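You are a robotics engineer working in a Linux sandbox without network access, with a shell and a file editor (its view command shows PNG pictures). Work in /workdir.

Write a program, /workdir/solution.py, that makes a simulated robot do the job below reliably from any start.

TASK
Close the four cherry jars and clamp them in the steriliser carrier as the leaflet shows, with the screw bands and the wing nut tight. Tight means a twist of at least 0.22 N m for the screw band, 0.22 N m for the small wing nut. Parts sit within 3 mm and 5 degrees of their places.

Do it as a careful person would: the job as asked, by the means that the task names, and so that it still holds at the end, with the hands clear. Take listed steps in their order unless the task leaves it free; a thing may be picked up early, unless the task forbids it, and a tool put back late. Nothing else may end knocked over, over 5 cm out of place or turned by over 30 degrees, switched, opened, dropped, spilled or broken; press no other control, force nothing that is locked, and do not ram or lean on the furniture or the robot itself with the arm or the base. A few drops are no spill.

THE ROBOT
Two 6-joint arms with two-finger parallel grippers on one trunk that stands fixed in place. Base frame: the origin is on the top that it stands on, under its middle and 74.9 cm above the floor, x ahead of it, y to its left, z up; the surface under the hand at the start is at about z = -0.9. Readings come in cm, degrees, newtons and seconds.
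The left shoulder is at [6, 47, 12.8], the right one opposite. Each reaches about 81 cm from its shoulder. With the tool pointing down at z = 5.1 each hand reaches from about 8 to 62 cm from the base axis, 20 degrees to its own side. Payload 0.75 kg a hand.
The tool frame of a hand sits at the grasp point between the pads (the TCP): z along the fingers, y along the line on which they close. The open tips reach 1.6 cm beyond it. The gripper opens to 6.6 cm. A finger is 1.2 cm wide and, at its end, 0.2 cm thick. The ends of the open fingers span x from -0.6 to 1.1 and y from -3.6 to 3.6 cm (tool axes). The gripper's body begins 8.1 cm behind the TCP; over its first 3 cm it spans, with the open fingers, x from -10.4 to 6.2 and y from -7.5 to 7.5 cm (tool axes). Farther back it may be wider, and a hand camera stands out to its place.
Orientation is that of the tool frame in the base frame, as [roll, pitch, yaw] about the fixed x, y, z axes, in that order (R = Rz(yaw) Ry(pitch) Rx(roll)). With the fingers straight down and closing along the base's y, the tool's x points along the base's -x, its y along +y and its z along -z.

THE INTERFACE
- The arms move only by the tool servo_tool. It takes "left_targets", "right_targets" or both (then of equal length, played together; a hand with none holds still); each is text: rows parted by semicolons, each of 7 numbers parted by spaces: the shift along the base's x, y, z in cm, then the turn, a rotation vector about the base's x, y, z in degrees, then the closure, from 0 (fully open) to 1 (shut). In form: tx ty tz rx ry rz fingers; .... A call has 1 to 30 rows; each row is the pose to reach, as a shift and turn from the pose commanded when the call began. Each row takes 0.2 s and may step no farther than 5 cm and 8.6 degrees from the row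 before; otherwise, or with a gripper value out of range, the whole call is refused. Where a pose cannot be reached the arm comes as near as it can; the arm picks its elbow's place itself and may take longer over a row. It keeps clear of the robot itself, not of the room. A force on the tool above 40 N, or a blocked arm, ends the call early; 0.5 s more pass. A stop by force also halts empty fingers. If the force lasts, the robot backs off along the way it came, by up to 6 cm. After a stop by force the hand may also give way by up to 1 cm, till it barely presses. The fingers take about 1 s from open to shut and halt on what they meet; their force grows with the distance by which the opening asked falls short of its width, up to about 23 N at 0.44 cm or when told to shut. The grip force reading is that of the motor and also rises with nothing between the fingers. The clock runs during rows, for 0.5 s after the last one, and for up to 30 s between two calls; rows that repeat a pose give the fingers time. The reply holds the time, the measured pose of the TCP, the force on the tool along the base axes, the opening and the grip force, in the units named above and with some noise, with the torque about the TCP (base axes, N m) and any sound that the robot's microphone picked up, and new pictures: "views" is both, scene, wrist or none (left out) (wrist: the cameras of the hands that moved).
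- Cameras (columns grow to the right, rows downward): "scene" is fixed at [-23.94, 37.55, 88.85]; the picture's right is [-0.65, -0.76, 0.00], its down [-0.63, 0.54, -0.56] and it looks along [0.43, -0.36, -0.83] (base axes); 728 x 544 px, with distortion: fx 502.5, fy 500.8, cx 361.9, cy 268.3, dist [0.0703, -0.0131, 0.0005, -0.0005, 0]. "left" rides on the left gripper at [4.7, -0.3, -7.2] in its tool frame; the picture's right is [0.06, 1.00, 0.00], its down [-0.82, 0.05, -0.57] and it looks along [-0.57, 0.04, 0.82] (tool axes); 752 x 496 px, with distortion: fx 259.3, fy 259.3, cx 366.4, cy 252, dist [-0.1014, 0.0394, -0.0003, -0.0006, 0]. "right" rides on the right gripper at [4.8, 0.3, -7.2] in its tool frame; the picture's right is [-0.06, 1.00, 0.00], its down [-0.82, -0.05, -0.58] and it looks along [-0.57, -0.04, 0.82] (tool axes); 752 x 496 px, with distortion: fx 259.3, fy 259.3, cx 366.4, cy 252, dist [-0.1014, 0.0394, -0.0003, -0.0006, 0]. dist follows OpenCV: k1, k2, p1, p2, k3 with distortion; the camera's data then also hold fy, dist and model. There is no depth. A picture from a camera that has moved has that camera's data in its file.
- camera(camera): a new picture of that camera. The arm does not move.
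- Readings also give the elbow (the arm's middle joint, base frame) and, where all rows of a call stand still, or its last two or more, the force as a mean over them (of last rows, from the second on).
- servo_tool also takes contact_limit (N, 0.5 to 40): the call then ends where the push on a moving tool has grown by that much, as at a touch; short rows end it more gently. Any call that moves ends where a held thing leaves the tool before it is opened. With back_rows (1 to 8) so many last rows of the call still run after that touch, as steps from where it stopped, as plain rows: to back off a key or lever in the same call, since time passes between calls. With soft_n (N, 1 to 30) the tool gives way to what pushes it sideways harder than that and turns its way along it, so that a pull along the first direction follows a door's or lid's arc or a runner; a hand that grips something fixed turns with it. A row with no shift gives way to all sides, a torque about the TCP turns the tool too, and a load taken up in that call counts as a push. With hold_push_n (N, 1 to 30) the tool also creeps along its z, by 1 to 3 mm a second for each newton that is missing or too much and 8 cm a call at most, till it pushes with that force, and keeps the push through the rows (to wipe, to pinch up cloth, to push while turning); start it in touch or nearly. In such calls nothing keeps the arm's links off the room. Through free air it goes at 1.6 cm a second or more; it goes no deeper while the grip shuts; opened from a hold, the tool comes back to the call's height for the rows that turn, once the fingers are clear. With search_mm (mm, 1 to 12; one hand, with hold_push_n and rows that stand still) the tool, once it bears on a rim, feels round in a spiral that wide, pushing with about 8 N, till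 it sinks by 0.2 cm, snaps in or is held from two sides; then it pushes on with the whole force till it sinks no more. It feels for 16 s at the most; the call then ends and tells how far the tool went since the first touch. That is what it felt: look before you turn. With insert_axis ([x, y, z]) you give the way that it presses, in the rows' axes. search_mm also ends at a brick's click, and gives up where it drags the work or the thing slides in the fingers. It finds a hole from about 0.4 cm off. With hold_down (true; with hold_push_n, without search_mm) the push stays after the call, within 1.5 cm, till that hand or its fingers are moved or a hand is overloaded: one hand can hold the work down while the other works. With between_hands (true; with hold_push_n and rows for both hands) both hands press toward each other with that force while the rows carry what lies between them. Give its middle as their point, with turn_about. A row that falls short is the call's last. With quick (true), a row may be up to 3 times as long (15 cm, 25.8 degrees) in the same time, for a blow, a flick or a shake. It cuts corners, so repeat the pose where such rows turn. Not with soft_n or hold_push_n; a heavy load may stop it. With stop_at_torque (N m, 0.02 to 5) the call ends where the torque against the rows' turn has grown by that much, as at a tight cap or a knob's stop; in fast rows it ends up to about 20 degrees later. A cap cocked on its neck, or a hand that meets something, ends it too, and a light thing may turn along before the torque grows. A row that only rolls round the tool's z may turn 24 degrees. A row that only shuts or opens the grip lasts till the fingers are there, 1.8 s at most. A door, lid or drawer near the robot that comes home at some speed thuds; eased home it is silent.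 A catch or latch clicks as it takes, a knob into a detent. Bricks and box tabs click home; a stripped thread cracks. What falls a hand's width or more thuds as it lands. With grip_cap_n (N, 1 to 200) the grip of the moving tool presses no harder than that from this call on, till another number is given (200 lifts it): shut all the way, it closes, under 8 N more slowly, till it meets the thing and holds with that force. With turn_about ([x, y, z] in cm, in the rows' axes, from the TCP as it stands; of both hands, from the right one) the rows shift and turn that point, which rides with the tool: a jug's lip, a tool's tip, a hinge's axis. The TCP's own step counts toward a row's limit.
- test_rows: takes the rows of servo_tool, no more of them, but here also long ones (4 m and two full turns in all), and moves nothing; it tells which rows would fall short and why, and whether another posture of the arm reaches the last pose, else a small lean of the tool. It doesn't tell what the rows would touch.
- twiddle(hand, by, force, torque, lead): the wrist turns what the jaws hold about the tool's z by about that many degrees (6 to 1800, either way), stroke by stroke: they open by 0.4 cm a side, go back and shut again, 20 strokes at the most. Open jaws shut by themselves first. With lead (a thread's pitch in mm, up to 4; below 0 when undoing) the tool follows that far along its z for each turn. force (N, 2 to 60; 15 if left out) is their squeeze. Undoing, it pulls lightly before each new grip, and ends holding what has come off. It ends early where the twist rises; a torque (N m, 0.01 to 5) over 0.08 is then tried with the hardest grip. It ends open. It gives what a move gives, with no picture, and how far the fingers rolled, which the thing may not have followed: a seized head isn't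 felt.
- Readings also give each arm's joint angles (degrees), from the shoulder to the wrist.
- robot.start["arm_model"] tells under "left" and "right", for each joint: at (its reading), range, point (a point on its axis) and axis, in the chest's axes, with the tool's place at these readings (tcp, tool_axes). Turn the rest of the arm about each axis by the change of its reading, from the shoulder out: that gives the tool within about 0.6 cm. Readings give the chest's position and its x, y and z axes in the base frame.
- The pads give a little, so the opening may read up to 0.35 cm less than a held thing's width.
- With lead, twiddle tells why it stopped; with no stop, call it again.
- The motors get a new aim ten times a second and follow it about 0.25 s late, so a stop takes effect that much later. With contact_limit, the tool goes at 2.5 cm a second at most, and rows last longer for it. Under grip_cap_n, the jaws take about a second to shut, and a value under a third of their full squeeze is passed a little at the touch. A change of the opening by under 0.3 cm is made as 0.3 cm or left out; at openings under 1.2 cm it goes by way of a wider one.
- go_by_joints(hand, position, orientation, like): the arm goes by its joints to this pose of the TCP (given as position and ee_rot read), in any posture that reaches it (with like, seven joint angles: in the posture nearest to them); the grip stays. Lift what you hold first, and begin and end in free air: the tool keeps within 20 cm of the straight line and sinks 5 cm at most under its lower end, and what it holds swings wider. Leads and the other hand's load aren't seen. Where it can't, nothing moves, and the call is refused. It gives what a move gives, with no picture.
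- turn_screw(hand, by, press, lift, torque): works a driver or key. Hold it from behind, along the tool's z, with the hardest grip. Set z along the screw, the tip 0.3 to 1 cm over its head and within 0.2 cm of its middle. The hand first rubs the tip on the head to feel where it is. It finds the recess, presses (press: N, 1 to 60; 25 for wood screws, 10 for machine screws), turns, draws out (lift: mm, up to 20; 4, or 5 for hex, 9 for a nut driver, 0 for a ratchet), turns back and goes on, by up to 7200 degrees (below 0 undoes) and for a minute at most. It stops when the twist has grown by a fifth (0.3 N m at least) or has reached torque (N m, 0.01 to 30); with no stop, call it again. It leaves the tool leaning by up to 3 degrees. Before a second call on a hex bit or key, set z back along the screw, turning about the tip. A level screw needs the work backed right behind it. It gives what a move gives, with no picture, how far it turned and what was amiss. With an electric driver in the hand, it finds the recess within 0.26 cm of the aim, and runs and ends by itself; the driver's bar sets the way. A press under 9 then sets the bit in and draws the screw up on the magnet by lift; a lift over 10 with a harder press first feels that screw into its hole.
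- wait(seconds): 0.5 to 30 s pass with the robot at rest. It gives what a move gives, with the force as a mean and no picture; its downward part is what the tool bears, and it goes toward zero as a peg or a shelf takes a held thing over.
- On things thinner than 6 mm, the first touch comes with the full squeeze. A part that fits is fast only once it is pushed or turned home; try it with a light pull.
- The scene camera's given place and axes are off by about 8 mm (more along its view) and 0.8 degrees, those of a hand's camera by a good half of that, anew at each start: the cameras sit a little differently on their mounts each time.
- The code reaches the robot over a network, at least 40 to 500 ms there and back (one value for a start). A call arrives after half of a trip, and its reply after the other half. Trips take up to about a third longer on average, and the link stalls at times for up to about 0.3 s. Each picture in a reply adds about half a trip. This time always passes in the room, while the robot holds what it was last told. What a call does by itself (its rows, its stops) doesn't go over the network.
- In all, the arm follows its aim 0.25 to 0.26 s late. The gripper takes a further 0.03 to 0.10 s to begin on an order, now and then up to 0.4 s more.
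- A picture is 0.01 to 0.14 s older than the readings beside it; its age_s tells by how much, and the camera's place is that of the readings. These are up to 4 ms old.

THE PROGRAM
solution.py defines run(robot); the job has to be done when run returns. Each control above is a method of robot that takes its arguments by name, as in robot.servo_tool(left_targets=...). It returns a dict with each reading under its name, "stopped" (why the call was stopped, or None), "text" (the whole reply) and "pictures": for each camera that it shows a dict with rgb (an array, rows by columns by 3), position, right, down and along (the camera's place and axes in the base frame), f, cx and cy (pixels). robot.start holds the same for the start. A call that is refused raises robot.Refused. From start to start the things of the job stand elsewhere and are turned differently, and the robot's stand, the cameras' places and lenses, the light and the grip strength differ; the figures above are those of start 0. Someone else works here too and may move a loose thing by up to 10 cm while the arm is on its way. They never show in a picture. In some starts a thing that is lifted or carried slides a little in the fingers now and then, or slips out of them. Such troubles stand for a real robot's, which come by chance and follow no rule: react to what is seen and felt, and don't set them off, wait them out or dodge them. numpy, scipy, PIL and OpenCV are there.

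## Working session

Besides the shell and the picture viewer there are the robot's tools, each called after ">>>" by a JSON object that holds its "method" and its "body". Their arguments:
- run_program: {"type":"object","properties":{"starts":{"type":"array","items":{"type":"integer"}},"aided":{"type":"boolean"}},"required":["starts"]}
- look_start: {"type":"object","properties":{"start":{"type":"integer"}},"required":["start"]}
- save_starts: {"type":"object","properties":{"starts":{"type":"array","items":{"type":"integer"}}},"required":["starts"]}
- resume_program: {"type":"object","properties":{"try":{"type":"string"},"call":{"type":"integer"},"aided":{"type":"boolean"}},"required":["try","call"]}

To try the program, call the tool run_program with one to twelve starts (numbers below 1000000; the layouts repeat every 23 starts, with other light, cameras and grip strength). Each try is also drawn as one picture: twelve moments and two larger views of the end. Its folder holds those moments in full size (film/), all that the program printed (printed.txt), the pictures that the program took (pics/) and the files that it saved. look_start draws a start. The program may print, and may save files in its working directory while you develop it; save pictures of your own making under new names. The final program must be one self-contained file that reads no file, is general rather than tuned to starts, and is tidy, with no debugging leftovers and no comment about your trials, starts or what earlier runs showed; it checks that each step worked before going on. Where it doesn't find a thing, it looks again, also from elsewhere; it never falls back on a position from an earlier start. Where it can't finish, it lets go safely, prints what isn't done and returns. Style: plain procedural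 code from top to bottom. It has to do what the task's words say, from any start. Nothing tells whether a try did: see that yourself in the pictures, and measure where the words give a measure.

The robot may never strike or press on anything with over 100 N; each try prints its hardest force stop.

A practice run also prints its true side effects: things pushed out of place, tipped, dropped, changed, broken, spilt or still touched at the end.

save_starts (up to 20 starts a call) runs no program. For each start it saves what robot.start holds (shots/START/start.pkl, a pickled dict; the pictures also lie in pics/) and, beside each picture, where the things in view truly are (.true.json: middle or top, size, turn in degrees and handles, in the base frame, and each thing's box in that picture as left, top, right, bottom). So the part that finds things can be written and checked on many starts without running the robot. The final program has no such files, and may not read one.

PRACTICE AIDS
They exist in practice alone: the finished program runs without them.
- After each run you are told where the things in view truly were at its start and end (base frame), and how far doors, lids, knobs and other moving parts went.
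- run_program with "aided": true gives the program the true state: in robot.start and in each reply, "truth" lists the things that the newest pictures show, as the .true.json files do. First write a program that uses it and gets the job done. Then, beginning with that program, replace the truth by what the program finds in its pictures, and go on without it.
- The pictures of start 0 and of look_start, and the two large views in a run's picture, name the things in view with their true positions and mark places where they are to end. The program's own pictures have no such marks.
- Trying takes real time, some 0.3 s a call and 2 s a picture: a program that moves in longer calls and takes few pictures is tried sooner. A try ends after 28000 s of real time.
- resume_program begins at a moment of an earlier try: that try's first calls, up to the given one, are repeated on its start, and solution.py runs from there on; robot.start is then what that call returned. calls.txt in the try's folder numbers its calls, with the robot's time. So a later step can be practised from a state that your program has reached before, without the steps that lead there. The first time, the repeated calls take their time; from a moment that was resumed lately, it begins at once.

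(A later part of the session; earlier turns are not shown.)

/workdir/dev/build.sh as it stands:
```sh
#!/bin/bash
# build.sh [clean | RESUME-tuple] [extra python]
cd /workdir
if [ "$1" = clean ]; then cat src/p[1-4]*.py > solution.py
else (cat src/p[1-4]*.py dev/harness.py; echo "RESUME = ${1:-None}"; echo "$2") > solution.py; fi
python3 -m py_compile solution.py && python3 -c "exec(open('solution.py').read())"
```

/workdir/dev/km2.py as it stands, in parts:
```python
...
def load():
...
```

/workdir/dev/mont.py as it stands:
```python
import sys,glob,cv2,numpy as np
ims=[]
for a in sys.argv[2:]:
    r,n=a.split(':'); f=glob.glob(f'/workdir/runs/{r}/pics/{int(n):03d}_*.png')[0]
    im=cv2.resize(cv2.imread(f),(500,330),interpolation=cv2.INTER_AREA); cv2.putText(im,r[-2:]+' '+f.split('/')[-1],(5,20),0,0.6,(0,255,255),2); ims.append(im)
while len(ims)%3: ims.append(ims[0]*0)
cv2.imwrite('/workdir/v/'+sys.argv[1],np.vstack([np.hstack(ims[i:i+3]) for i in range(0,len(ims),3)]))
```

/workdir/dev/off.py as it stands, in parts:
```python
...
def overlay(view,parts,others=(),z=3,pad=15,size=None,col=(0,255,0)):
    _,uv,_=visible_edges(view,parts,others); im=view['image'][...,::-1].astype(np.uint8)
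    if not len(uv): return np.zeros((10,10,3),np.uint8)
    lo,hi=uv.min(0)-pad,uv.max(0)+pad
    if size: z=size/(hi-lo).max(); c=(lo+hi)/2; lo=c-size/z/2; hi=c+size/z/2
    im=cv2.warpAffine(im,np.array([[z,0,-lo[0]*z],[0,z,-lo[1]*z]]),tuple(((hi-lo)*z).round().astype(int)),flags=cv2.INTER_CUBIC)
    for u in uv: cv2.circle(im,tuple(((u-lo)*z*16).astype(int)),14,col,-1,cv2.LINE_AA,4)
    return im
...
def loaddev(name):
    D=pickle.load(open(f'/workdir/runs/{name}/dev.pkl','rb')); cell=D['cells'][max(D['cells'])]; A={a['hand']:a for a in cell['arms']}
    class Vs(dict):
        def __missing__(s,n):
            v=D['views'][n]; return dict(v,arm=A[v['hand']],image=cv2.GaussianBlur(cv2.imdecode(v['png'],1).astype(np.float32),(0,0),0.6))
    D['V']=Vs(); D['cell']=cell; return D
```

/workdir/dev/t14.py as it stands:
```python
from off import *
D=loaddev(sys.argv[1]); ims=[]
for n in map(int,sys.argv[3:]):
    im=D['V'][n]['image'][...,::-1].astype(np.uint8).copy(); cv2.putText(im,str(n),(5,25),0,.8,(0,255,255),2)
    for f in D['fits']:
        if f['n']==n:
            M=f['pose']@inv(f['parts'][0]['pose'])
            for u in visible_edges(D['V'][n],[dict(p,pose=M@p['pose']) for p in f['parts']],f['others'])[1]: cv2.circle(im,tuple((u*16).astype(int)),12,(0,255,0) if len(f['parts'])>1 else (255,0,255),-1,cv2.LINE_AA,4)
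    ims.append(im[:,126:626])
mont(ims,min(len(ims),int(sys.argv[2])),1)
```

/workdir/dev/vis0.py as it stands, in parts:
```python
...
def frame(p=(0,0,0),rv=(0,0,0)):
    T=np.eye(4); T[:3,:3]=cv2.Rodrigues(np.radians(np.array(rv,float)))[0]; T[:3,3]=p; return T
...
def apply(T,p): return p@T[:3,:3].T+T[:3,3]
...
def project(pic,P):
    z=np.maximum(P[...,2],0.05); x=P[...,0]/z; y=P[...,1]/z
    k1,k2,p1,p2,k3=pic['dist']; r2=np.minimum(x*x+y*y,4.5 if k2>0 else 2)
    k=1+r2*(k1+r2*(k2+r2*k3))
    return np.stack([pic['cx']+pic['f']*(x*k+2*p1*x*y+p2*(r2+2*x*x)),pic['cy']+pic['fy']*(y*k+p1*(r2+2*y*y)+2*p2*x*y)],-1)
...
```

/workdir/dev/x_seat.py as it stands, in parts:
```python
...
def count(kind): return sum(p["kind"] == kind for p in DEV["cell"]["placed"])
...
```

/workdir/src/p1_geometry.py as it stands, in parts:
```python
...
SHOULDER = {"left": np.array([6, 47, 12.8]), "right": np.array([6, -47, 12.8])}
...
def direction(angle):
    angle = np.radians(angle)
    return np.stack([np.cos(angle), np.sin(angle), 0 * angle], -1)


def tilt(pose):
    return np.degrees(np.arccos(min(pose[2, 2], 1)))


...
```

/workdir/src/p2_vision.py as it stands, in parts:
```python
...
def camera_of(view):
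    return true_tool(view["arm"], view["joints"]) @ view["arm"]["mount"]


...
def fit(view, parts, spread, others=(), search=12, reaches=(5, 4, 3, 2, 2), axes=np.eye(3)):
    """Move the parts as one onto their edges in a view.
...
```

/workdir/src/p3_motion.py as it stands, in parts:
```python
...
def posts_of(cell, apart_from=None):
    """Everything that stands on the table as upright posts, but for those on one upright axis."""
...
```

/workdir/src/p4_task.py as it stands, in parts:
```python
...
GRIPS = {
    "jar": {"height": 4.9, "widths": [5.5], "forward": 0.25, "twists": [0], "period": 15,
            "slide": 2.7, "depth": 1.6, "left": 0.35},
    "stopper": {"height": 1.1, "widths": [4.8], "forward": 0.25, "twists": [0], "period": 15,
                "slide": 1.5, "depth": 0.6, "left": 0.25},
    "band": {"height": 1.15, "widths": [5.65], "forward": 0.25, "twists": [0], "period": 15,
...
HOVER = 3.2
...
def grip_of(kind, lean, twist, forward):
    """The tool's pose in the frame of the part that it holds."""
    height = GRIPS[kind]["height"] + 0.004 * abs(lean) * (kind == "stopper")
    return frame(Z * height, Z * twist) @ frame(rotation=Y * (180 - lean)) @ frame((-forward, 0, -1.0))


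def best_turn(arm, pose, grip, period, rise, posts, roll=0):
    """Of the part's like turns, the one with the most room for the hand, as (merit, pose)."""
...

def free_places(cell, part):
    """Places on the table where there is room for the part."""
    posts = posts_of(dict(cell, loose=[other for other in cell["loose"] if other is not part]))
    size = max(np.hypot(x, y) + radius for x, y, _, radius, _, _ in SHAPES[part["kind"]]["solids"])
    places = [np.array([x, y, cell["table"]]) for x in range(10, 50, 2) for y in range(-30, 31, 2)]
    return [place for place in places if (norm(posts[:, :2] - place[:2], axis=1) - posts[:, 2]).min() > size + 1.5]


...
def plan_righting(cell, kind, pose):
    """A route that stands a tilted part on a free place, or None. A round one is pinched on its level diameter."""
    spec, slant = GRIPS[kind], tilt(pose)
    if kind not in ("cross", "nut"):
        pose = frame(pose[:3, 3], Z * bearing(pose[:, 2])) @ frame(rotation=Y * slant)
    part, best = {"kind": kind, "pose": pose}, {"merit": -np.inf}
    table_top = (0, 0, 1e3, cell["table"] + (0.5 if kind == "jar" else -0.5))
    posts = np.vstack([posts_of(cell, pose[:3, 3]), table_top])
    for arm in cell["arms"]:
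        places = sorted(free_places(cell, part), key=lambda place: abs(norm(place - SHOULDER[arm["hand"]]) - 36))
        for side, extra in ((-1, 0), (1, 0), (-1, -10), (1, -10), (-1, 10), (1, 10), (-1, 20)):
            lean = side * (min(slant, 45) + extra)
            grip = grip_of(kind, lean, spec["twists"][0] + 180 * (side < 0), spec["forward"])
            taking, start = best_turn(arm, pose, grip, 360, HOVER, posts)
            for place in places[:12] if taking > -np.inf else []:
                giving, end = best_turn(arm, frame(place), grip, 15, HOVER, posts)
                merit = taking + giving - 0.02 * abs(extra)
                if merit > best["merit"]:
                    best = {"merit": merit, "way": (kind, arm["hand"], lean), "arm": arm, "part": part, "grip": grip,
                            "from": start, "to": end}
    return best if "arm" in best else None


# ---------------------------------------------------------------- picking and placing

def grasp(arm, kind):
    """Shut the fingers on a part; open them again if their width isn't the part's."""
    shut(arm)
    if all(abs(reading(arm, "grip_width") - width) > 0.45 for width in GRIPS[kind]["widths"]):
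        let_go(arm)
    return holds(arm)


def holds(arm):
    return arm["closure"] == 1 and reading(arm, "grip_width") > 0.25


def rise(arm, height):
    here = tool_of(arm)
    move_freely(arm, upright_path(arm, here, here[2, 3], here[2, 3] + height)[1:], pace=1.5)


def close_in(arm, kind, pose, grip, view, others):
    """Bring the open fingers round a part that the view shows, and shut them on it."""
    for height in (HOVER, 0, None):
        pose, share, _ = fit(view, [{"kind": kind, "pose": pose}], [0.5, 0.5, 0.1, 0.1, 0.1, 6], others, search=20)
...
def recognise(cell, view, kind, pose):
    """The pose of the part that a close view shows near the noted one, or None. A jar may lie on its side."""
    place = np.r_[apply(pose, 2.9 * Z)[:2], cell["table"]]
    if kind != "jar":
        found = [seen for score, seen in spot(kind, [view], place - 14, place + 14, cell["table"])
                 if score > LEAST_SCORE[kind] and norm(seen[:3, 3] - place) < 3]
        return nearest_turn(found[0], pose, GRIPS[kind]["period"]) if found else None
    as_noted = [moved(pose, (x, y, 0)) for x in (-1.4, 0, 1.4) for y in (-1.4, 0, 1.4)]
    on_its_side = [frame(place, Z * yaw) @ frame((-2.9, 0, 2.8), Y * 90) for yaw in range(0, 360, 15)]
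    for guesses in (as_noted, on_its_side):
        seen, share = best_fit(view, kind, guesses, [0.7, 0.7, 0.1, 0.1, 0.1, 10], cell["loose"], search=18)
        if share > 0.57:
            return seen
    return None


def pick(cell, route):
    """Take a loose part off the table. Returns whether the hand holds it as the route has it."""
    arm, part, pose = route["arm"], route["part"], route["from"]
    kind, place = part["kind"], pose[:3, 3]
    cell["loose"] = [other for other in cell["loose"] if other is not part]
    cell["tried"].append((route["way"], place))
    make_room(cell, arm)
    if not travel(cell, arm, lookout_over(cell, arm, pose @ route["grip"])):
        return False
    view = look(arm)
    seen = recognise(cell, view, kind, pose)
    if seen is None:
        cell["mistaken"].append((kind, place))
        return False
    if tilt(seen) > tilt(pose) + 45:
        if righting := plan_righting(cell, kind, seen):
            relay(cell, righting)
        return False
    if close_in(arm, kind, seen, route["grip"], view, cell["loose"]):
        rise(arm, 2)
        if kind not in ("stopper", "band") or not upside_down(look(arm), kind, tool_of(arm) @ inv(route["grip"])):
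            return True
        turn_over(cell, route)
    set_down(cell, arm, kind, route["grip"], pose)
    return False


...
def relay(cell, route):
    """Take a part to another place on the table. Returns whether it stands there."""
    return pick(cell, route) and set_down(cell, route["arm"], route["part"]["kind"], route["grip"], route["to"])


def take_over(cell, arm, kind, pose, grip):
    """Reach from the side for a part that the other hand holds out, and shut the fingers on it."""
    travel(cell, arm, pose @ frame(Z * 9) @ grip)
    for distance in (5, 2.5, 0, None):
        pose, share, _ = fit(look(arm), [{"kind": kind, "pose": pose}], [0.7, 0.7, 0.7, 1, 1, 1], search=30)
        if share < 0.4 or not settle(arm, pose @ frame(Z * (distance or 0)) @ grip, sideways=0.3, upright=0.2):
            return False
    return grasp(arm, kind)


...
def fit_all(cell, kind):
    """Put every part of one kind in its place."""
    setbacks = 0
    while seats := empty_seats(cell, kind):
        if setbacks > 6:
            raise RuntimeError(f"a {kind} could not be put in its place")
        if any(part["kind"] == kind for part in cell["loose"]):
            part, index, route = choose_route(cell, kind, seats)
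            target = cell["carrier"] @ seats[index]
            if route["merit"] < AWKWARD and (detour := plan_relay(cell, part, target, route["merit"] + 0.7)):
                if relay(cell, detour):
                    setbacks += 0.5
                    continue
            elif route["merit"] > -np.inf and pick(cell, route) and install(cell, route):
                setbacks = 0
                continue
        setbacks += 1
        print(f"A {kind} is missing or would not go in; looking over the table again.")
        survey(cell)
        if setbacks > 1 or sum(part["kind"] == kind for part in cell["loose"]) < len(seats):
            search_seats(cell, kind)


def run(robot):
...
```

```bash
cd /workdir; dev/build.sh clean; cmp solution.py dev/final_047.py && echo restored; grep -E "!!|ROUTE|PICK|INSERT|INSPECT|UPSIDE|TAKE_OVER|SET_DOWN|GRASP|CLOSE_IN|RECOGNISE|TRUTH|RIGHTING" runs/049_start79/trace.txt | awk '$1>150 && $1<700' | grep -v "INSPECT band" | sed -E "s/\('(band|carrier|cross|jar|nut|leaflet)'[^)]*\),? ?//g" | cut -c1-200 | head -120
```

```text
restored
163 t324 TRUTH [('stopper', 7.0, -31.0, 0.0, 0), ('stopper', 31.0, -13.0, 0.0, 0), ('stopper', 41.0, -18.0, 0.0, 0), ('stopper', 48.0, -7.0, 0.0, 0)]
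169 t342 INSPECT jar None
176 t355 INSPECT jar None
176 t355 ROUTE jar [49.4  4.4] merit 2.19 cpu 1.6 left to [37.57  6.3 ] lean 16 [0.2  0.49 0.37 0.16 0.09 0.29]
179 t364 RECOGNISE [50.27  3.91 -1.  ]
186 t375 GRASP True
186 t375 CLOSE_IN True
187 t376 PICK True
201 t398 INSERT True
205 t403 INSPECT jar (array([4.28, 4.26, 0.8 ]), array([0.08, 0.06, 0.  , 0.55, 0.05, 0.  ]))
205 t403 ROUTE jar [15.8 34.4] merit 1.74 cpu 0.5 left to [36.82 -2.09] lean 8 [0.2  0.49 0.37 0.11 0.11 0.3 ]
207 t408 RECOGNISE [16.97 32.28  1.95]
207 t408 RIGHTING jar tilt 90 None
207 t408 PICK False
232 t450 TRUTH [('stopper', 7.0, -31.0, 0.0, 0), ('stopper', 31.0, -13.0, 0.0, 0), ('stopper', 41.0, -18.0, 0.0, 0), ('stopper', 48.0, -7.0, 0.0, 0)]
232 t450 ROUTE jar [15.6 34.6] merit 1.46 cpu 0.6 left to [36.82 -2.09] lean 16 [0.2  0.49 0.37 0.11 0.11 0.3 ]
234 t462 RECOGNISE [16.97 32.3   1.96]
234 t462 RIGHTING jar tilt 90 None
234 t462 PICK False
259 t504 TRUTH [('stopper', 7.0, -31.0, 0.0, 0), ('stopper', 31.0, -13.0, 0.0, 0), ('stopper', 41.0, -18.0, 0.0, 0), ('stopper', 48.0, -7.0, 0.0, 0)]
265 t523 INSPECT jar None
265 t523 ROUTE jar [15.2 34.8] merit 1.20 cpu 0.6 left to [36.78 -2.07] lean 8 [0.2  0.49 0.37 0.11 0.11 0.3 ]
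268 t531 RECOGNISE None
268 t531 PICK False
293 t573 TRUTH [('stopper', 7.0, -31.0, 0.0, 0), ('stopper', 31.0, -13.0, 0.0, 0), ('stopper', 41.0, -18.0, 0.0, 0), ('stopper', 48.0, -7.0, 0.0, 0)]
299 t591 INSPECT jar None
299 t591 ROUTE jar [15.6 34.4] merit 0.96 cpu 0.6 left to [36.78 -2.07] lean 16 [0.2  0.49 0.37 0.11 0.11 0.3 ]
302 t599 RECOGNISE None
302 t599 PICK False
327 t642 TRUTH [('stopper', 7.0, -31.0, 0.0, 0), ('stopper', 31.0, -13.0, 0.0, 0), ('stopper', 41.0, -18.0, 0.0, 0), ('stopper', 48.0, -7.0, 0.0, 0)]
333 t660 INSPECT jar None
357 t699 TRUTH [('stopper', 7.0, -31.0, 0.0, 0), ('stopper', 31.0, -13.0, 0.0, 0), ('stopper', 41.0, -18.0, 0.0, 0), ('stopper', 48.0, -7.0, 0.0, 0)]
363 t719 INSPECT jar None
387 t756 TRUTH [('stopper', 7.0, -31.0, 0.0, 0), ('stopper', 31.0, -13.0, 0.0, 0), ('stopper', 41.0, -18.0, 0.0, 0), ('stopper', 48.0, -7.0, 0.0, 0)]
393 t775 INSPECT jar None
417 t812 TRUTH [('stopper', 7.0, -31.0, 0.0, 0), ('stopper', 31.0, -13.0, 0.0, 0), ('stopper', 41.0, -18.0, 0.0, 0), ('stopper', 48.0, -7.0, 0.0, 0)]
423 t831 INSPECT jar None
```

```bash
cd /workdir; cat dev/off.py; ls -la runs/*/dev.pkl | wc -l; ls -la runs/049*/dev.pkl; grep -E "!!|ROUTE|PICK|RECOGNISE|RIGHTING|PARTS|fit .*recognise" runs/049_start79/trace.txt | awk '$1>100 && $1<310' | grep -v PARTS | cut -c1-220; grep -E "!!|RECOGNISE|RIGHTING|CLOSE_IN|TRUTH" runs/049_start72/trace.txt | awk '$1<260' | sed -E "s/\('(band|carrier|cross|stopper|nut|leaflet)'[^)]*\),? ?//g" | cut -c1-200
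```

```text
import pickle,sys,time
from mont import mont
for f in ('p1_geometry','p2_vision'): exec(open(f'/workdir/src/{f}.py').read())
np.set_printoptions(precision=2,suppress=True,linewidth=220,legacy='1.25')
KIND={'small cherry jar':'jar','glass stopper':'stopper','hold-down cross':'cross','screw band':'band','small wing nut':'nut','steriliser carrier':'carrier','leaflet':'leaflet'}
def loadrun(st,run='012'):
    L=pickle.load(open(f'/workdir/runs/{run}_start{st}/log.pkl','rb')); B=pickle.load(open(f'/workdir/dev/ba_012_start{st}.pkl','rb'))
    parts=[dict(kind=KIND[t['name']],pose=frame([*t['centre'][:2],B['z0']],Z*t['yaw'])) for t in B['th']]
    return L,parts,B['z0']
def overlay(view,parts,others=(),z=3,pad=15,size=None,col=(0,255,0)):
    _,uv,_=visible_edges(view,parts,others); im=view['image'][...,::-1].astype(np.uint8)
    if not len(uv): return np.zeros((10,10,3),np.uint8)
    lo,hi=uv.min(0)-pad,uv.max(0)+pad
    if size: z=size/(hi-lo).max(); c=(lo+hi)/2; lo=c-size/z/2; hi=c+size/z/2
    im=cv2.warpAffine(im,np.array([[z,0,-lo[0]*z],[0,z,-lo[1]*z]]),tuple(((hi-lo)*z).round().astype(int)),flags=cv2.INTER_CUBIC)
    for u in uv: cv2.circle(im,tuple(((u-lo)*z*16).astype(int)),14,col,-1,cv2.LINE_AA,4)
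    return im
def geofit(kind,make,g,obs,keys,reaches=(5,4,3,3,2,2),sd=(.1,.1,.1,.2,.2,1)):
    """obs: list of (view,pose,others); returns refined g and poses"""
    poses=[o[1] for o in obs]; n=len(keys); g0=dict(g)
    for reach in reaches:
        H=np.zeros((n+6*len(obs),)*2); b=np.zeros(len(H)); R=[]
        for i,(v,P0,others) in enumerate(obs):
            P=poses[i]; cam=camera_of(v); eye=apply(inv(P),cam[:3,3]); SHAPES[kind].update(make(g))
            E,_=edges_of(kind,eye); W=apply(P,E); pts,uv,nn=visible_edges(v,[dict(kind=kind,pose=P)],others)
            s=slice(n+6*i,n+6*i+6); pr=np.diag(np.array(sd,float)**-2); H[s,s]+=pr; b[s]-=pr@difference(P,P0)
            if len(pts)<5: continue
            idx=[np.argmin(norm(W-p,axis=1)) for p in pts]; off,w=seek_edges(v,uv,nn,reach); w=w/(1+(off/(reach/3))**2)
            r=((project(v,cam,pts[:,None]+0.01*np.eye(3))-uv[:,None])*nn[:,None]).sum(2)/0.01
            Jm=np.zeros((len(pts),len(H))); Jm[:,s]=np.c_[r,np.radians(np.cross(pts-P[:3,3],r))]
            for j,k in enumerate(keys):
                for e in (1e-5,-1e-5):
                    SHAPES[kind].update(make({**g,k:g[k]+e})); E2,_=edges_of(kind,eye)
                    if len(E2)==len(E): Jm[:,j]=((apply(P,E2)-W)[idx]*r).sum(1)/e; break
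            H+=Jm.T*w@Jm; b+=Jm.T*w@off; R.append(off[w>0])
        H[:n,:n]+=np.eye(n)*10; b[:n]-=10*np.array([g[k]-g0[k] for k in keys]); x=np.linalg.solve(H,b)
        for j,k in enumerate(keys): g[k]+=x[j]
        poses=[moved(P,d[:3],d[3:]) for P,d in zip(poses,x[n:].reshape(-1,6))]
    SHAPES[kind].update(make(g)); print(kind,{k:round(float(v),3) for k,v in g.items()},'res',np.median(abs(np.concatenate(R))).round(2))
    return poses
def loaddev(name):
    D=pickle.load(open(f'/workdir/runs/{name}/dev.pkl','rb')); cell=D['cells'][max(D['cells'])]; A={a['hand']:a for a in cell['arms']}
    class Vs(dict):
        def __missing__(s,n):
            v=D['views'][n]; return dict(v,arm=A[v['hand']],image=cv2.GaussianBlur(cv2.imdecode(v['png'],1).astype(np.float32),(0,0),0.6))
    D['V']=Vs(); D['cell']=cell; return D
30
-rw-r--r-- 1 agent agent 91970910 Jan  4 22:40 runs/049_start72/dev.pkl
-rw-r--r-- 1 agent agent 81406316 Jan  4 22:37 runs/049_start78/dev.pkl
-rw-r--r-- 1 agent agent 93181056 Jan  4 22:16 runs/049_start79/dev.pkl
-rw-r--r-- 1 agent agent 87239907 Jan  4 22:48 runs/049_start81/dev.pkl
108 t222 PICK True
109 t224 !! travel stopped in row 6 (left hand): the held thing left the tool; the commanded pose is now the measured one {'heard': 'thud'}
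136 t266 ROUTE jar [15.2 34.8] merit 2.33 cpu 1.5 left to [36.83 -2.03] lean 8 [0.2  0.49 0.37 0.16 0.09 0.29]
138 t280  fit pick>recognise jar [15.44 34.25 -0.81] yaw -60 d [ 1.64  0.85 -0.   -0.    0.   -0.  ] share 0.45 TRUE [15.0, 35.3] -1.7 yaw 34.0 tilt 90
138 t280  fit pick>recognise jar [16.99 32.27  1.93] yaw -55 d [  4.69  -2.53  -0.06  -0.     0.   124.38] share 0.59 TRUE [15.0, 35.3] -1.7 yaw 34.0 tilt 90
138 t280 RECOGNISE [16.99 32.27  1.93]
138 t280 RIGHTING jar tilt 90 None
138 t280 PICK False
176 t355 ROUTE jar [49.4  4.4] merit 2.19 cpu 1.6 left to [37.57  6.3 ] lean 16 [0.2  0.49 0.37 0.16 0.09 0.29]
179 t364  fit pick>recognise jar [50.27  3.91 -1.  ] yaw -45 d [ 2.27  0.91 -0.19 -0.02 -0.03 -0.03] share 0.87 TRUE [50.1, 3.9] -0.6 yaw 58.0 tilt 0
179 t364 RECOGNISE [50.27  3.91 -1.  ]
187 t376 PICK True
205 t403 ROUTE jar [15.8 34.4] merit 1.74 cpu 0.5 left to [36.82 -2.09] lean 8 [0.2  0.49 0.37 0.11 0.11 0.3 ]
207 t408  fit pick>recognise jar [15.36 34.79 -0.74] yaw -60 d [ 0.96  1.79  0.07 -0.    0.   -0.02] share 0.39 TRUE [15.0, 35.3] -1.7 yaw 34.0 tilt 90
207 t408  fit pick>recognise jar [16.97 32.28  1.95] yaw -53 d [  4.07  -2.12  -0.04  -0.01   0.   124.7 ] share 0.67 TRUE [15.0, 35.3] -1.7 yaw 34.0 tilt 90
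207 t408 RECOGNISE [16.97 32.28  1.95]
207 t408 RIGHTING jar tilt 90 None
207 t408 PICK False
232 t450 ROUTE jar [15.6 34.6] merit 1.46 cpu 0.6 left to [36.82 -2.09] lean 16 [0.2  0.49 0.37 0.11 0.11 0.3 ]
234 t462  fit pick>recognise jar [15.31 35.01 -0.81] yaw -60 d [ 1.11  1.81  0.   -0.    0.    0.01] share 0.49 TRUE [15.0, 35.3] -1.7 yaw 34.0 tilt 90
234 t462  fit pick>recognise jar [16.97 32.3   1.96] yaw 128 d [  4.27  -2.3   -0.04   0.    -0.   125.06] share 0.68 TRUE [15.0, 35.3] -1.7 yaw 34.0 tilt 90
234 t462 RECOGNISE [16.97 32.3   1.96]
234 t462 RIGHTING jar tilt 90 None
234 t462 PICK False
265 t523 ROUTE jar [15.2 34.8] merit 1.20 cpu 0.6 left to [36.78 -2.07] lean 8 [0.2  0.49 0.37 0.11 0.11 0.3 ]
268 t531  fit pick>recognise jar [15.53 34.64 -0.8 ] yaw -60 d [ 1.73  1.24  0.01 -0.   -0.    0.  ] share 0.51 TRUE [15.0, 35.3] -1.7 yaw 34.0 tilt 90
268 t531  fit pick>recognise jar [13.68 36.93  1.99] yaw -59 d [  1.38   2.13   0.    -0.    -0.01 -54.72] share 0.55 TRUE [15.0, 35.3] -1.7 yaw 34.0 tilt 90
268 t531 RECOGNISE None
268 t531 PICK False
299 t591 ROUTE jar [15.6 34.4] merit 0.96 cpu 0.6 left to [36.78 -2.07] lean 16 [0.2  0.49 0.37 0.11 0.11 0.3 ]
302 t599  fit relay>pick>recognise jar [15.63 34.26 -0.85] yaw -60 d [ 1.43  1.26 -0.04  0.01  0.   -0.01] share 0.45 TRUE [15.0, 35.3] -1.7 yaw 34.0 tilt 90
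302 t599  fit relay>pick>recognise jar [16.9  32.17  2.05] yaw 124 d [  4.2   -2.23   0.06   0.01  -0.01 123.19] share 0.54 TRUE [15.0, 35.3] -1.7 yaw 34.0 tilt 90
302 t599 RECOGNISE None
302 t599 PICK False
52 t129 RECOGNISE [25.38 25.06 -0.6 ]
58 t138 CLOSE_IN True
72 t162 RECOGNISE [35.05 25.97 -0.65]
74 t166 CLOSE_IN False
101 t207 TRUTH [('jar', 26.0, 7.0, 4.0, 0), ('jar', 40.0, 31.0, 3.0, 0), ('jar', 47.0, -4.0, 3.0, 0), ('jar', 47.0, 31.0, 3.0, 0), ]
103 t222 RECOGNISE [47.42 30.58 -0.65]
110 t232 CLOSE_IN True
128 t263 RECOGNISE [40.22 30.98 -0.64]
135 t273 CLOSE_IN True
150 t300 RECOGNISE [47.13 -4.29 -0.64]
164 t318 CLOSE_IN True
179 t348 RECOGNISE [ 11.   -17.2   -0.55]
186 t357 CLOSE_IN True
201 t382 RECOGNISE [ 36.4  -33.2   -0.55]
208 t391 CLOSE_IN True
223 t416 RECOGNISE [ 50.   -13.8   -0.55]
231 t426 CLOSE_IN True
247 t451 RECOGNISE [ 31.2  -23.8   -0.55]
254 t460 CLOSE_IN True
```

```bash
cd /workdir/dev; cat > t69.py <<'E'
from off import *
import glob, collections, pickle, sys
for f in ("p3_motion","p4_task"): exec(open(f"/workdir/src/{f}.py").read())
from multiprocessing import Pool
def work(run):
    D=pickle.load(open(f'../runs/{run}/dev.pkl','rb')); out=[]; rng=np.random.default_rng(int(run[-2:]))
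    cell=[c for n,c in sorted(D['cells'].items()) if len(c['loose'])>12][0]
    for jar in [p for p in cell['loose'] if p['kind']=='jar']:
        c=dict(cell,loose=[p for p in cell['loose'] if p is not jar]); posts=posts_of(c); k=0
        while k<3:
            place=jar['pose'][:3,3]+direction(rng.uniform(0,360))*rng.uniform(2,10); yaw=rng.uniform(0,360)
            if (norm(posts[:,:2]-place[:2],axis=1)-posts[:,2]).min()<4.2 or place[0]<-2: continue
            k+=1; pose=frame(place,Z*yaw)@frame((-3.6,0,2.8),Y*90); t=time.process_time()
            r=plan_righting(c,'jar',pose); how='direct' if r else None
            if not r and 'plan_turning' in globals(): r=plan_turning(c,pose); how=r and 'turned'
            out.append((how,run,place[:2].round(),round(yaw),r and (r['way'],round(r['merit'],2)),round(time.process_time()-t,1)))
    return out
runs=[r.split('/')[-2] for r in sorted(glob.glob('../runs/04[69]_*/dev.pkl')+glob.glob('../runs/032_*/dev.pkl'))]
with Pool(2) as P: R=sum(P.map(work,runs,1),[])
for r in R:
    if r[0]!='direct': print(*r)
print(collections.Counter(r[0] for r in R))
E
time OMP_NUM_THREADS=1 python3 t69.py | tail -30; python3 t14.py 049_start79 2 207 234 268 302
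```

```text
Traceback (most recent call last):
  File "/workdir/dev/t69.py", line 1, in <module>
    from off import *
  File "/workdir/dev/off.py", line 2, in <module>
    from mont import mont
  File "/workdir/dev/mont.py", line 7, in <module>
    cv2.imwrite('/workdir/v/'+sys.argv[1],np.vstack([np.hstack(ims[i:i+3]) for i in range(0,len(ims),3)]))
                              ~~~~~~~~^^^
IndexError: list index out of range

real	0m0.123s
user	0m0.080s
sys	0m0.032s
Traceback (most recent call last):
  File "/workdir/dev/t14.py", line 1, in <module>
    from off import *
  File "/workdir/dev/off.py", line 2, in <module>
    from mont import mont
  File "/workdir/dev/mont.py", line 4, in <module>
    r,n=a.split(':'); f=glob.glob(f'/workdir/runs/{r}/pics/{int(n):03d}_*.png')[0]
    ^^^
ValueError: not enough values to unpack (expected 2, got 1)
```

View /workdir/v/a.png

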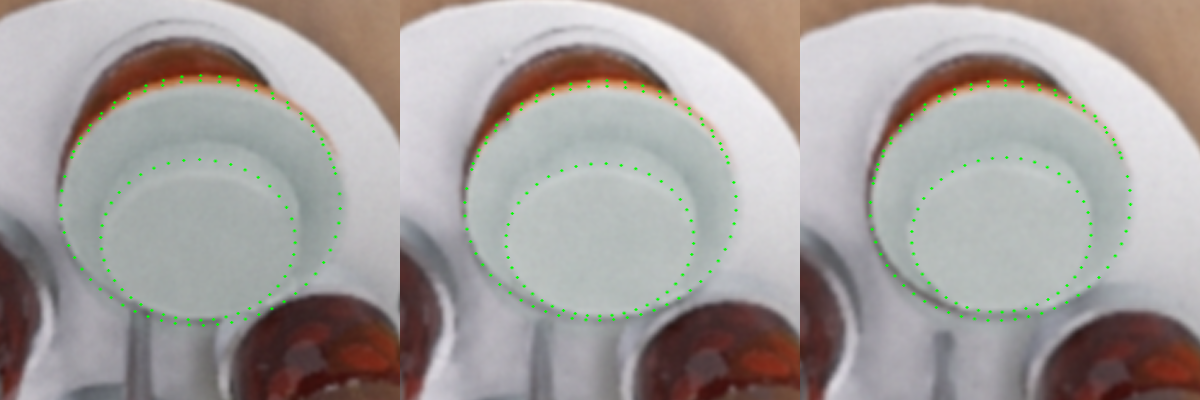

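```bash
cd /workdir/dev; mv mont.py picmont.py; grep -h "mont(" *.py | cut -c1-200 | tail -4; cat t14.py; cat > mont.py <<'E'
import cv2, numpy as np
def mont(ims, cols, path='/workdir/v/a.png', *a, **k):
    h, w = max(i.shape[0] for i in ims), max(i.shape[1] for i in ims)
    out = np.zeros((h * -(-len(ims) // cols), w * cols, 3), np.uint8)
    for n, im in enumerate(ims): out[n // cols * h:n // cols * h + im.shape[0], n % cols * w:n % cols * w + im.shape[1]] = im
    cv2.imwrite(path, out)
E
ls -la ../runs/*/dev.pkl | awk '{print $5,$9}' | tr '\n' ' '
```

```text
mont([overlay(v,[h],size=400)],1,1)
mont(ims,2,1)
mont([ims[i] for i in (2,5,0,3,1,4)],2,1)
mont([i[k] for k in range(3) for i in ims],8)
from off import *
D=loaddev(sys.argv[1]); ims=[]
for n in map(int,sys.argv[3:]):
    im=D['V'][n]['image'][...,::-1].astype(np.uint8).copy(); cv2.putText(im,str(n),(5,25),0,.8,(0,255,255),2)
    for f in D['fits']:
        if f['n']==n:
            M=f['pose']@inv(f['parts'][0]['pose'])
            for u in visible_edges(D['V'][n],[dict(p,pose=M@p['pose']) for p in f['parts']],f['others'])[1]: cv2.circle(im,tuple((u*16).astype(int)),12,(0,255,0) if len(f['parts'])>1 else (255,0,255),-1,cv2.LINE_AA,4)
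    ims.append(im[:,126:626])
mont(ims,min(len(ims),int(sys.argv[2])),1)
19523258 ../runs/014_start0/dev.pkl 17768788 ../runs/014_start2/dev.pkl 24948710 ../runs/015_start2/dev.pkl 858998 ../runs/016_start0/dev.pkl 720366 ../runs/017_start0/dev.pkl 225929 ../runs/018_start0/dev.pkl 129951 ../runs/019_start0/dev.pkl 13639063 ../runs/020_start0/dev.pkl 14166175 ../runs/020_start1/dev.pkl 12803450 ../runs/020_start6/dev.pkl 37823 ../runs/021_start0/dev.pkl 18759151 ../runs/022_start0/dev.pkl 18762640 ../runs/022_start1/dev.pkl 9074079 ../runs/023_start6/dev.pkl 9937651 ../runs/024_start6/dev.pkl 624854 ../runs/025_start6/dev.pkl 21264651 ../runs/026_start6/dev.pkl 34543282 ../runs/028_start0/dev.pkl 34837067 ../runs/028_start3/dev.pkl 24795080 ../runs/035_start48/dev.pkl 24641792 ../runs/040_start36/dev.pkl 28440521 ../runs/040_start39/dev.pkl 25955610 ../runs/040_start41/dev.pkl 31393171 ../runs/040_start48/dev.pkl 38639913 ../runs/045_start39/dev.pkl 34622371 ../runs/045_start48/dev.pkl 91970910 ../runs/049_start72/dev.pkl 81406316 ../runs/049_start78/dev.pkl 93181056 ../runs/049_start79/dev.pkl 87239907 ../runs/049_start81/dev.pkl 
```

```bash
cd /workdir/dev; sed -i "s#def mont(ims, cols, path='/workdir/v/a.png', \*a, \*\*k):#def mont(ims, cols, scale=1, path='/workdir/v/a.png'):#" mont.py
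sed -i "s#glob.glob('../runs/04\[69\]_\*/dev.pkl')+glob.glob('../runs/032_\*/dev.pkl')#glob.glob('../runs/04[09]_*/dev.pkl')#; s/while k<3/while k<4/" t69.py
time OMP_NUM_THREADS=1 python3 t69.py | tail -12; python3 t14.py 049_start79 3 207 268 302
```

```text
None 049_start79 [19. 38.] 299 None 0.0
None 049_start79 [47.  3.] 333 None 0.0
None 049_start79 [49. 13.] 36 None 0.3
None 049_start81 [22. 38.] 328 None 0.0
None 049_start81 [21. 33.] 181 None 0.0
None 049_start81 [23. 37.] 100 None 0.0
None 049_start81 [17. 42.] 119 None 0.0
None 049_start81 [20. 48.] 145 None 0.0
None 049_start81 [21. 48.] 317 None 0.3
None 049_start81 [33. 49.] 78 None 0.0
None 049_start81 [33. 28.] 118 None 0.0
Counter({'direct': 73, None: 55})
real	1m29.042s
user	2m37.753s
sys	0m17.425s
```

View /workdir/v/a.png

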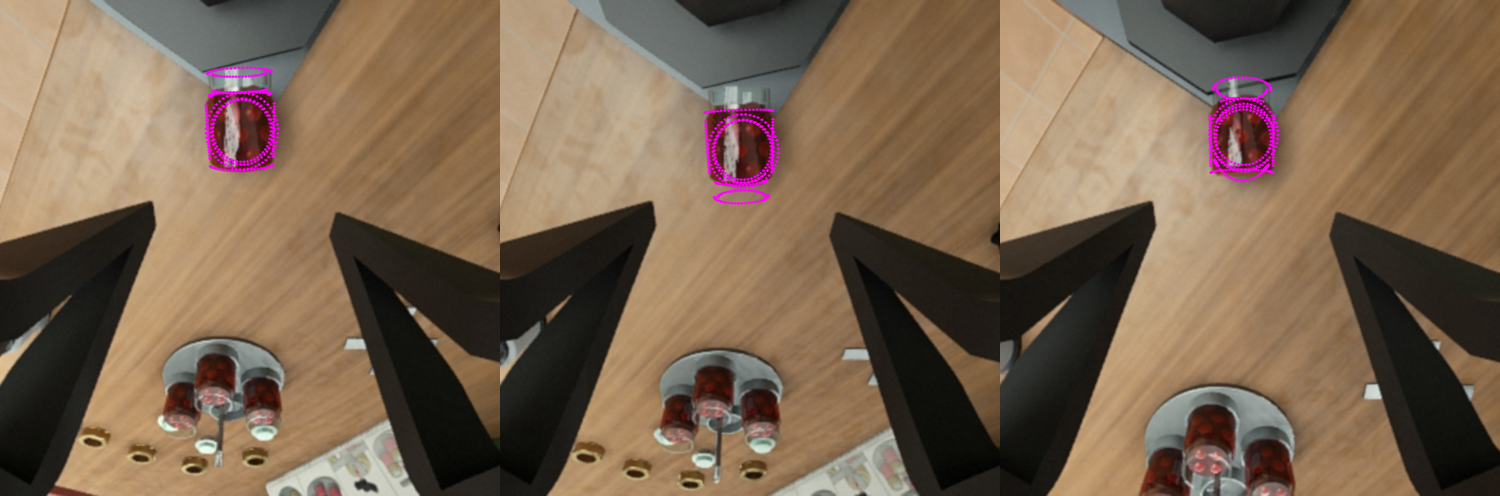

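```bash
cd /workdir/dev; cat > t70.py <<'E'
from off import *
D=loaddev('049_start79'); ims=[]
P=[f for f in D['fits'] if f['n']==234 and tilt(f['pose'])>60][0]['pose']
for o in (0,1):
  for n in (138,207,268,302):
    v=D['V'][n]; p,s,_=fit(v,[dict(kind='jar',pose=P)],[.2,.2,.1,.1,.1,2],search=2); print(n,s,camera_of(v)[:3,3])
    if o: ims.append(overlay(v,[dict(kind='jar',pose=p)],size=380))
    else:
        c=project(v,camera_of(v),apply(p,3.6*Z)); ims.append(cv2.resize(cv2.getRectSubPix(v['image'][...,::-1].astype(np.uint8),(135,135),tuple(c)),(380,380),interpolation=cv2.INTER_CUBIC))
mont(ims,4)
E
python3 t70.py; grep -l "RIGHTING" ../runs/*/trace.txt | tr '\n' ' '; ls x_*.py; grep -l "lay\|lying\|tip" x_*.py
```

```text
138 0.6114285714285714 [14.43 36.01 25.7 ]
207 0.6491228070175439 [14.67 35.71 25.94]
268 0.5833333333333334 [14.12 35.96 25.8 ]
302 0.6428571428571429 [17.88 30.08 26.27]
138 0.6114285714285714 [14.43 36.01 25.7 ]
207 0.6491228070175439 [14.67 35.71 25.94]
268 0.5833333333333334 [14.12 35.96 25.8 ]
302 0.6428571428571429 [17.88 30.08 26.27]
../runs/031_start0/trace.txt ../runs/031_start10/trace.txt ../runs/031_start14/trace.txt ../runs/031_start26/trace.txt ../runs/031_start3/trace.txt ../runs/031_start8/trace.txt ../runs/046_start36/trace.txt ../runs/046_start39/trace.txt ../runs/046_start41/trace.txt ../runs/046_start48/trace.txt ../runs/049_start79/trace.txt x_flip.py
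x_jars.py
x_lay.py
x_seat.py
x_seat2.py
x_seat3.py
x_undo.py
x_lay.py
```

View /workdir/v/a.png

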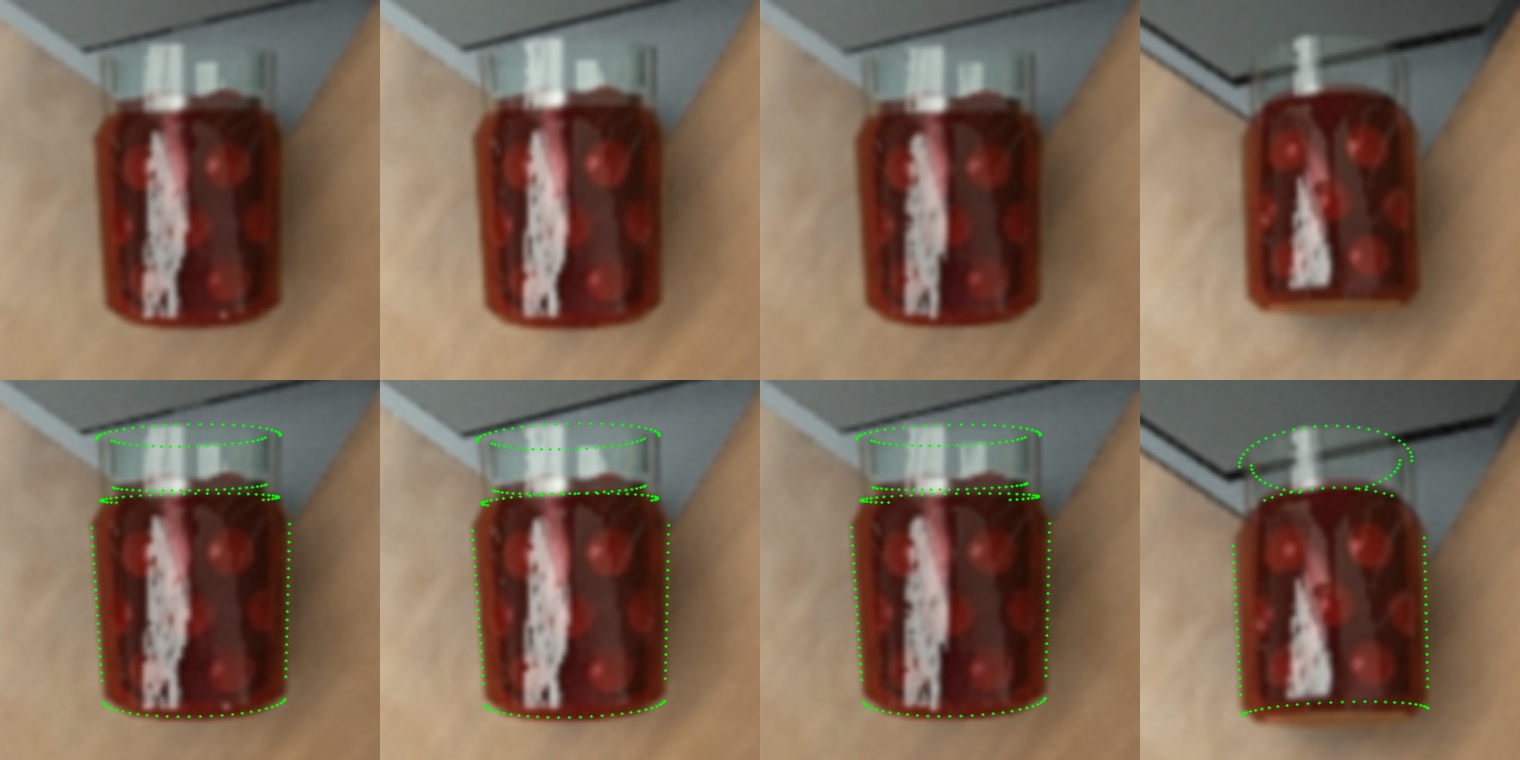

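```bash
cd /workdir; cat dev/x_lay.py; python3 - <<'E'
import glob,re,numpy as np
up=[];ly=[]
for f in sorted(glob.glob('runs/03[1-9]*/trace.txt')+glob.glob('runs/04*/trace.txt')):
    by={}
    for l in open(f):
        m=re.search(r'^(\d+) .*fit (\S*recognise) jar .*share ([\d.]+) TRUE .* tilt (\d+)',l)
        if m: by.setdefault(m[1],[]).append((float(m[3]),int(m[4]),m[2]))
    for n,v in by.items():
        (up if v[0][1]<45 else ly).append((f.split('/')[1][:3]+f.split('start')[1][:2],v[0][2][:5],[x[0] for x in v]))
print('upright',len(up),np.sort([u[2][0] for u in up])[:12]); print(*ly)
E
```

```text
real_upside_down = upside_down
OLD = {"rings": [(0, 0, 2.49, 1.18, -1), (0, 0, 2.49, 1.05, 1)], "solids": [(0, 0, 0, 2.48, 0.6, 1.18), (0, 0, 0, 1.55, 0, 1.9)]}
def upside_down(*a):
    r = real_upside_down(*a); say("UPSIDE", a[1], r, "forced", DEV.get("force")); return r or DEV.get("force")
def flips(cell):
    spots, new = {}, dict(SHAPES["stopper"])
    for rnd in range(2):
        DEV["force"] = rnd == 0; SHAPES["stopper"].update(OLD if rnd == 0 else new)
        for kind in ("stopper", "band"):
            parts = [p for p in cell["loose"] if p["kind"] == kind]
            part = parts[-1] if rnd == 0 else min(parts + [spots[kind]], key=lambda p: abs(norm(p["pose"][:2, 3] - spots[kind]["pose"][:2, 3]) - 1))
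            route = max((plan_route(cell, part, part["pose"], cell["carrier"] @ s) for s in SEATS[kind]), key=lambda r: r["merit"])
            say("FLIP", route["way"], part["pose"][:2, 3])
            if pick(cell, route): set_down(cell, route["arm"], kind, route["grip"], route["from"])
            spots[kind] = cell["loose"][-1]
        SHAPES["stopper"].update(new)
        if rnd == 0: survey(cell)
def lay(cell, rng):
    posts = np.vstack([posts_of(cell), (0, 0, 1e3, cell["table"] + 0.5)])
    for _ in range(60):
        part = rng.choice([p for p in cell["loose"] if p["kind"] == "jar"])
        fp = free_places(cell, {"kind": "cross"}) or free_places(cell, {"kind": "jar"}); place = fp[rng.integers(len(fp))]
        lying = frame(place, Z * rng.uniform(0, 360)) @ frame((-2.9, 0, 2.8), Y * 90)
        r = plan_righting(cell, lying)
        if r:
            m, start = best_turn(r["arm"], part["pose"], r["grip"], 15, HOVER, posts_of(cell, part["pose"][:3, 3]))
            if m > 0.8: break
    say("LAY", relay(cell, dict(r, part=part, to=r["from"], **{"from": start})), place)
    return place
def fit_all(cell, kind):
    if kind != "jar": return
    rng = np.random.default_rng(int(abs(cell["carrier"][0, 3]) * 1000))
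    flips(cell)
    for _ in range(2):
        place = lay(cell, rng)
        survey(cell)
        part = min([p for p in cell["loose"] if p["kind"] == "jar"], key=lambda p: norm(p["pose"][:3, 3] - place))
        route = max((plan_route(cell, part, part["pose"], cell["carrier"] @ s) for s in SEATS[kind]), key=lambda r: r["merit"])
        if "arm" in route and pick(cell, route): set_down(cell, route["arm"], kind, route["grip"], route["from"])
        survey(cell)
upright 190 [0.22 0.39 0.65 0.68 0.7  0.7  0.71 0.71 0.71 0.71 0.71 0.72]
('0310/', 'pick>', [0.5, 0.72]) ('0310/', 'relay', [0.84]) ('0310/', 'pick>', [0.42, 0.66]) ('0310/', 'relay', [0.85]) ('03114', 'pick>', [0.47, 0.76]) ('03114', 'relay', [0.81]) ('03114', 'pick>', [0.42, 0.53]) ('0318/', 'pick>', [0.51, 0.52]) ('0318/', 'relay', [0.53, 0.64]) ('0318/', 'relay', [0.72]) ('04979', 'pick>', [0.45, 0.59]) ('04979', 'pick>', [0.39, 0.67]) ('04979', 'pick>', [0.49, 0.68]) ('04979', 'pick>', [0.51, 0.55]) ('04979', 'relay', [0.45, 0.54])
```

```bash
cd /workdir; python3 - <<'E'
s=open('src/p4_task.py').read()
def rep(a,b):
    global s
    assert s.count(a)==1,(a,s.count(a)); s=s.replace(a,b)
rep('''def free_places(cell, part):''','''def free_places(cell, part, margin=1.5):''')
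rep('''.min() > size + 1.5]''','''.min() > size + margin]''')
rep('''    return best if "arm" in best else None

''','''    return best if "arm" in best else None


def lying_jar(place, heading):
    """The pose of a jar that lies on a place with its mouth toward a heading."""
    return frame(place, Z * heading) @ frame((-2.9, 0, 2.8), Y * 90)


def plan_turning(cell, pose):
    """A route that lifts a lying jar by its belly and lays it where a hand gets at its mouth, or None."""
    part, takes = {"kind": "jar", "pose": pose}, []
    posts = np.vstack([posts_of(cell), (0, 0, 1e3, cell["table"] + 0.5)])
    for arm in cell["arms"]:
        for lean in (90, -90, 75, -75, 105, -105, 120, -120, 135, -135):
            grip = frame(-1.8 * Z) @ grip_of("jar", lean, 180 * (lean < 0), GRIPS["jar"]["forward"])
            takes.append((best_turn(arm, pose, grip, 360, HOVER, posts)[0] - 0.01 * abs(abs(lean) - 90), arm, grip, lean))
    taking, arm, grip, lean = max(takes, key=lambda take: take[0])
    places = sorted(free_places(cell, part, 3.5), key=lambda place: abs(norm(place - SHOULDER[arm["hand"]]) - 40))
    for place in places[:30] if taking > -np.inf else []:
        for target in (lying_jar(place, heading) for heading in range(0, 360, 30)):
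            if best_turn(arm, target, grip, 360, HOVER, posts)[0] > 1 and plan_righting(cell, "jar", target):
                return {"way": ("jar", arm["hand"], lean), "arm": arm, "part": part, "grip": grip, "from": pose, "to": target}
    return None

''')
rep('''[frame(place, Z * yaw) @ frame((-2.9, 0, 2.8), Y * 90) for yaw in range(0, 360, 15)]''','''[lying_jar(place, heading) for heading in range(0, 360, 15)]''')
rep('''    if tilt(seen) > tilt(pose) + 45:
        if righting := plan_righting(cell, kind, seen):
            relay(cell, righting)
        return False
''','''    if seen[:3, 2] @ pose[:3, 2] < 0.9:
        cell["loose"].append({"kind": kind, "pose": seen})
        return False
''')
rep('''def take_over(cell''','''def stand_up(cell):
    """Stand the part seen last on its foot if it is a lying jar; turn it round first where that is needed."""
    for _ in range(6):
        if not cell["loose"] or tilt(cell["loose"][-1]["pose"]) < 45:
            return
        pose = cell["loose"].pop()["pose"]
        if route := plan_righting(cell, "jar", pose) or plan_turning(cell, pose):
            relay(cell, route)


def take_over(cell''')
rep('''        setbacks += 1
        print(''','''        setbacks += 1
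        stand_up(cell)
        print(''')
open('src/p4_task.py','w').write(s)
E
cd dev; sed -i "s/round(r\['merit'\],2)/round(r.get('merit',0),2)/" t69.py; time OMP_NUM_THREADS=1 python3 t69.py | cut -c1-100 | awk '/^None|Counter/ || NR%5==0'
```

```text
None 040_start36 [21. 46.] 89 None 0.0
turned 040_start36 [ 9. 25.] 50 (('jar', 'left', -90), 0) 2.0
turned 040_start39 [55. 20.] 49 (('jar', 'left', 90), 0) 1.2
turned 040_start41 [30. 50.] 122 (('jar', 'left', -90), 0) 2.3
turned 040_start48 [26. 46.] 185 (('jar', 'left', -90), 0) 3.1
turned 049_start72 [40. 25.] 67 (('jar', 'left', -90), 0) 2.7
turned 049_start72 [51. -1.] 41 (('jar', 'right', 120), 0) 1.4
None 049_start78 [22. 28.] 215 None 0.1
None 049_start78 [16. 34.] 313 None 0.0
None 049_start78 [18. 37.] 271 None 0.3
None 049_start78 [45. 54.] 7 None 0.0
None 049_start79 [14. 36.] 191 None 0.0
turned 049_start79 [19. 38.] 299 (('jar', 'left', 75), 0) 1.4
turned 049_start81 [23. 37.] 100 (('jar', 'left', -90), 0) 4.1
None 049_start81 [21. 48.] 317 None 0.4
turned 049_start81 [33. 28.] 118 (('jar', 'left', -90), 0) 4.4
Counter({'direct': 73, 'turned': 48, None: 7})
real	2m35.058s
user	4m22.281s
sys	0m25.268s
```

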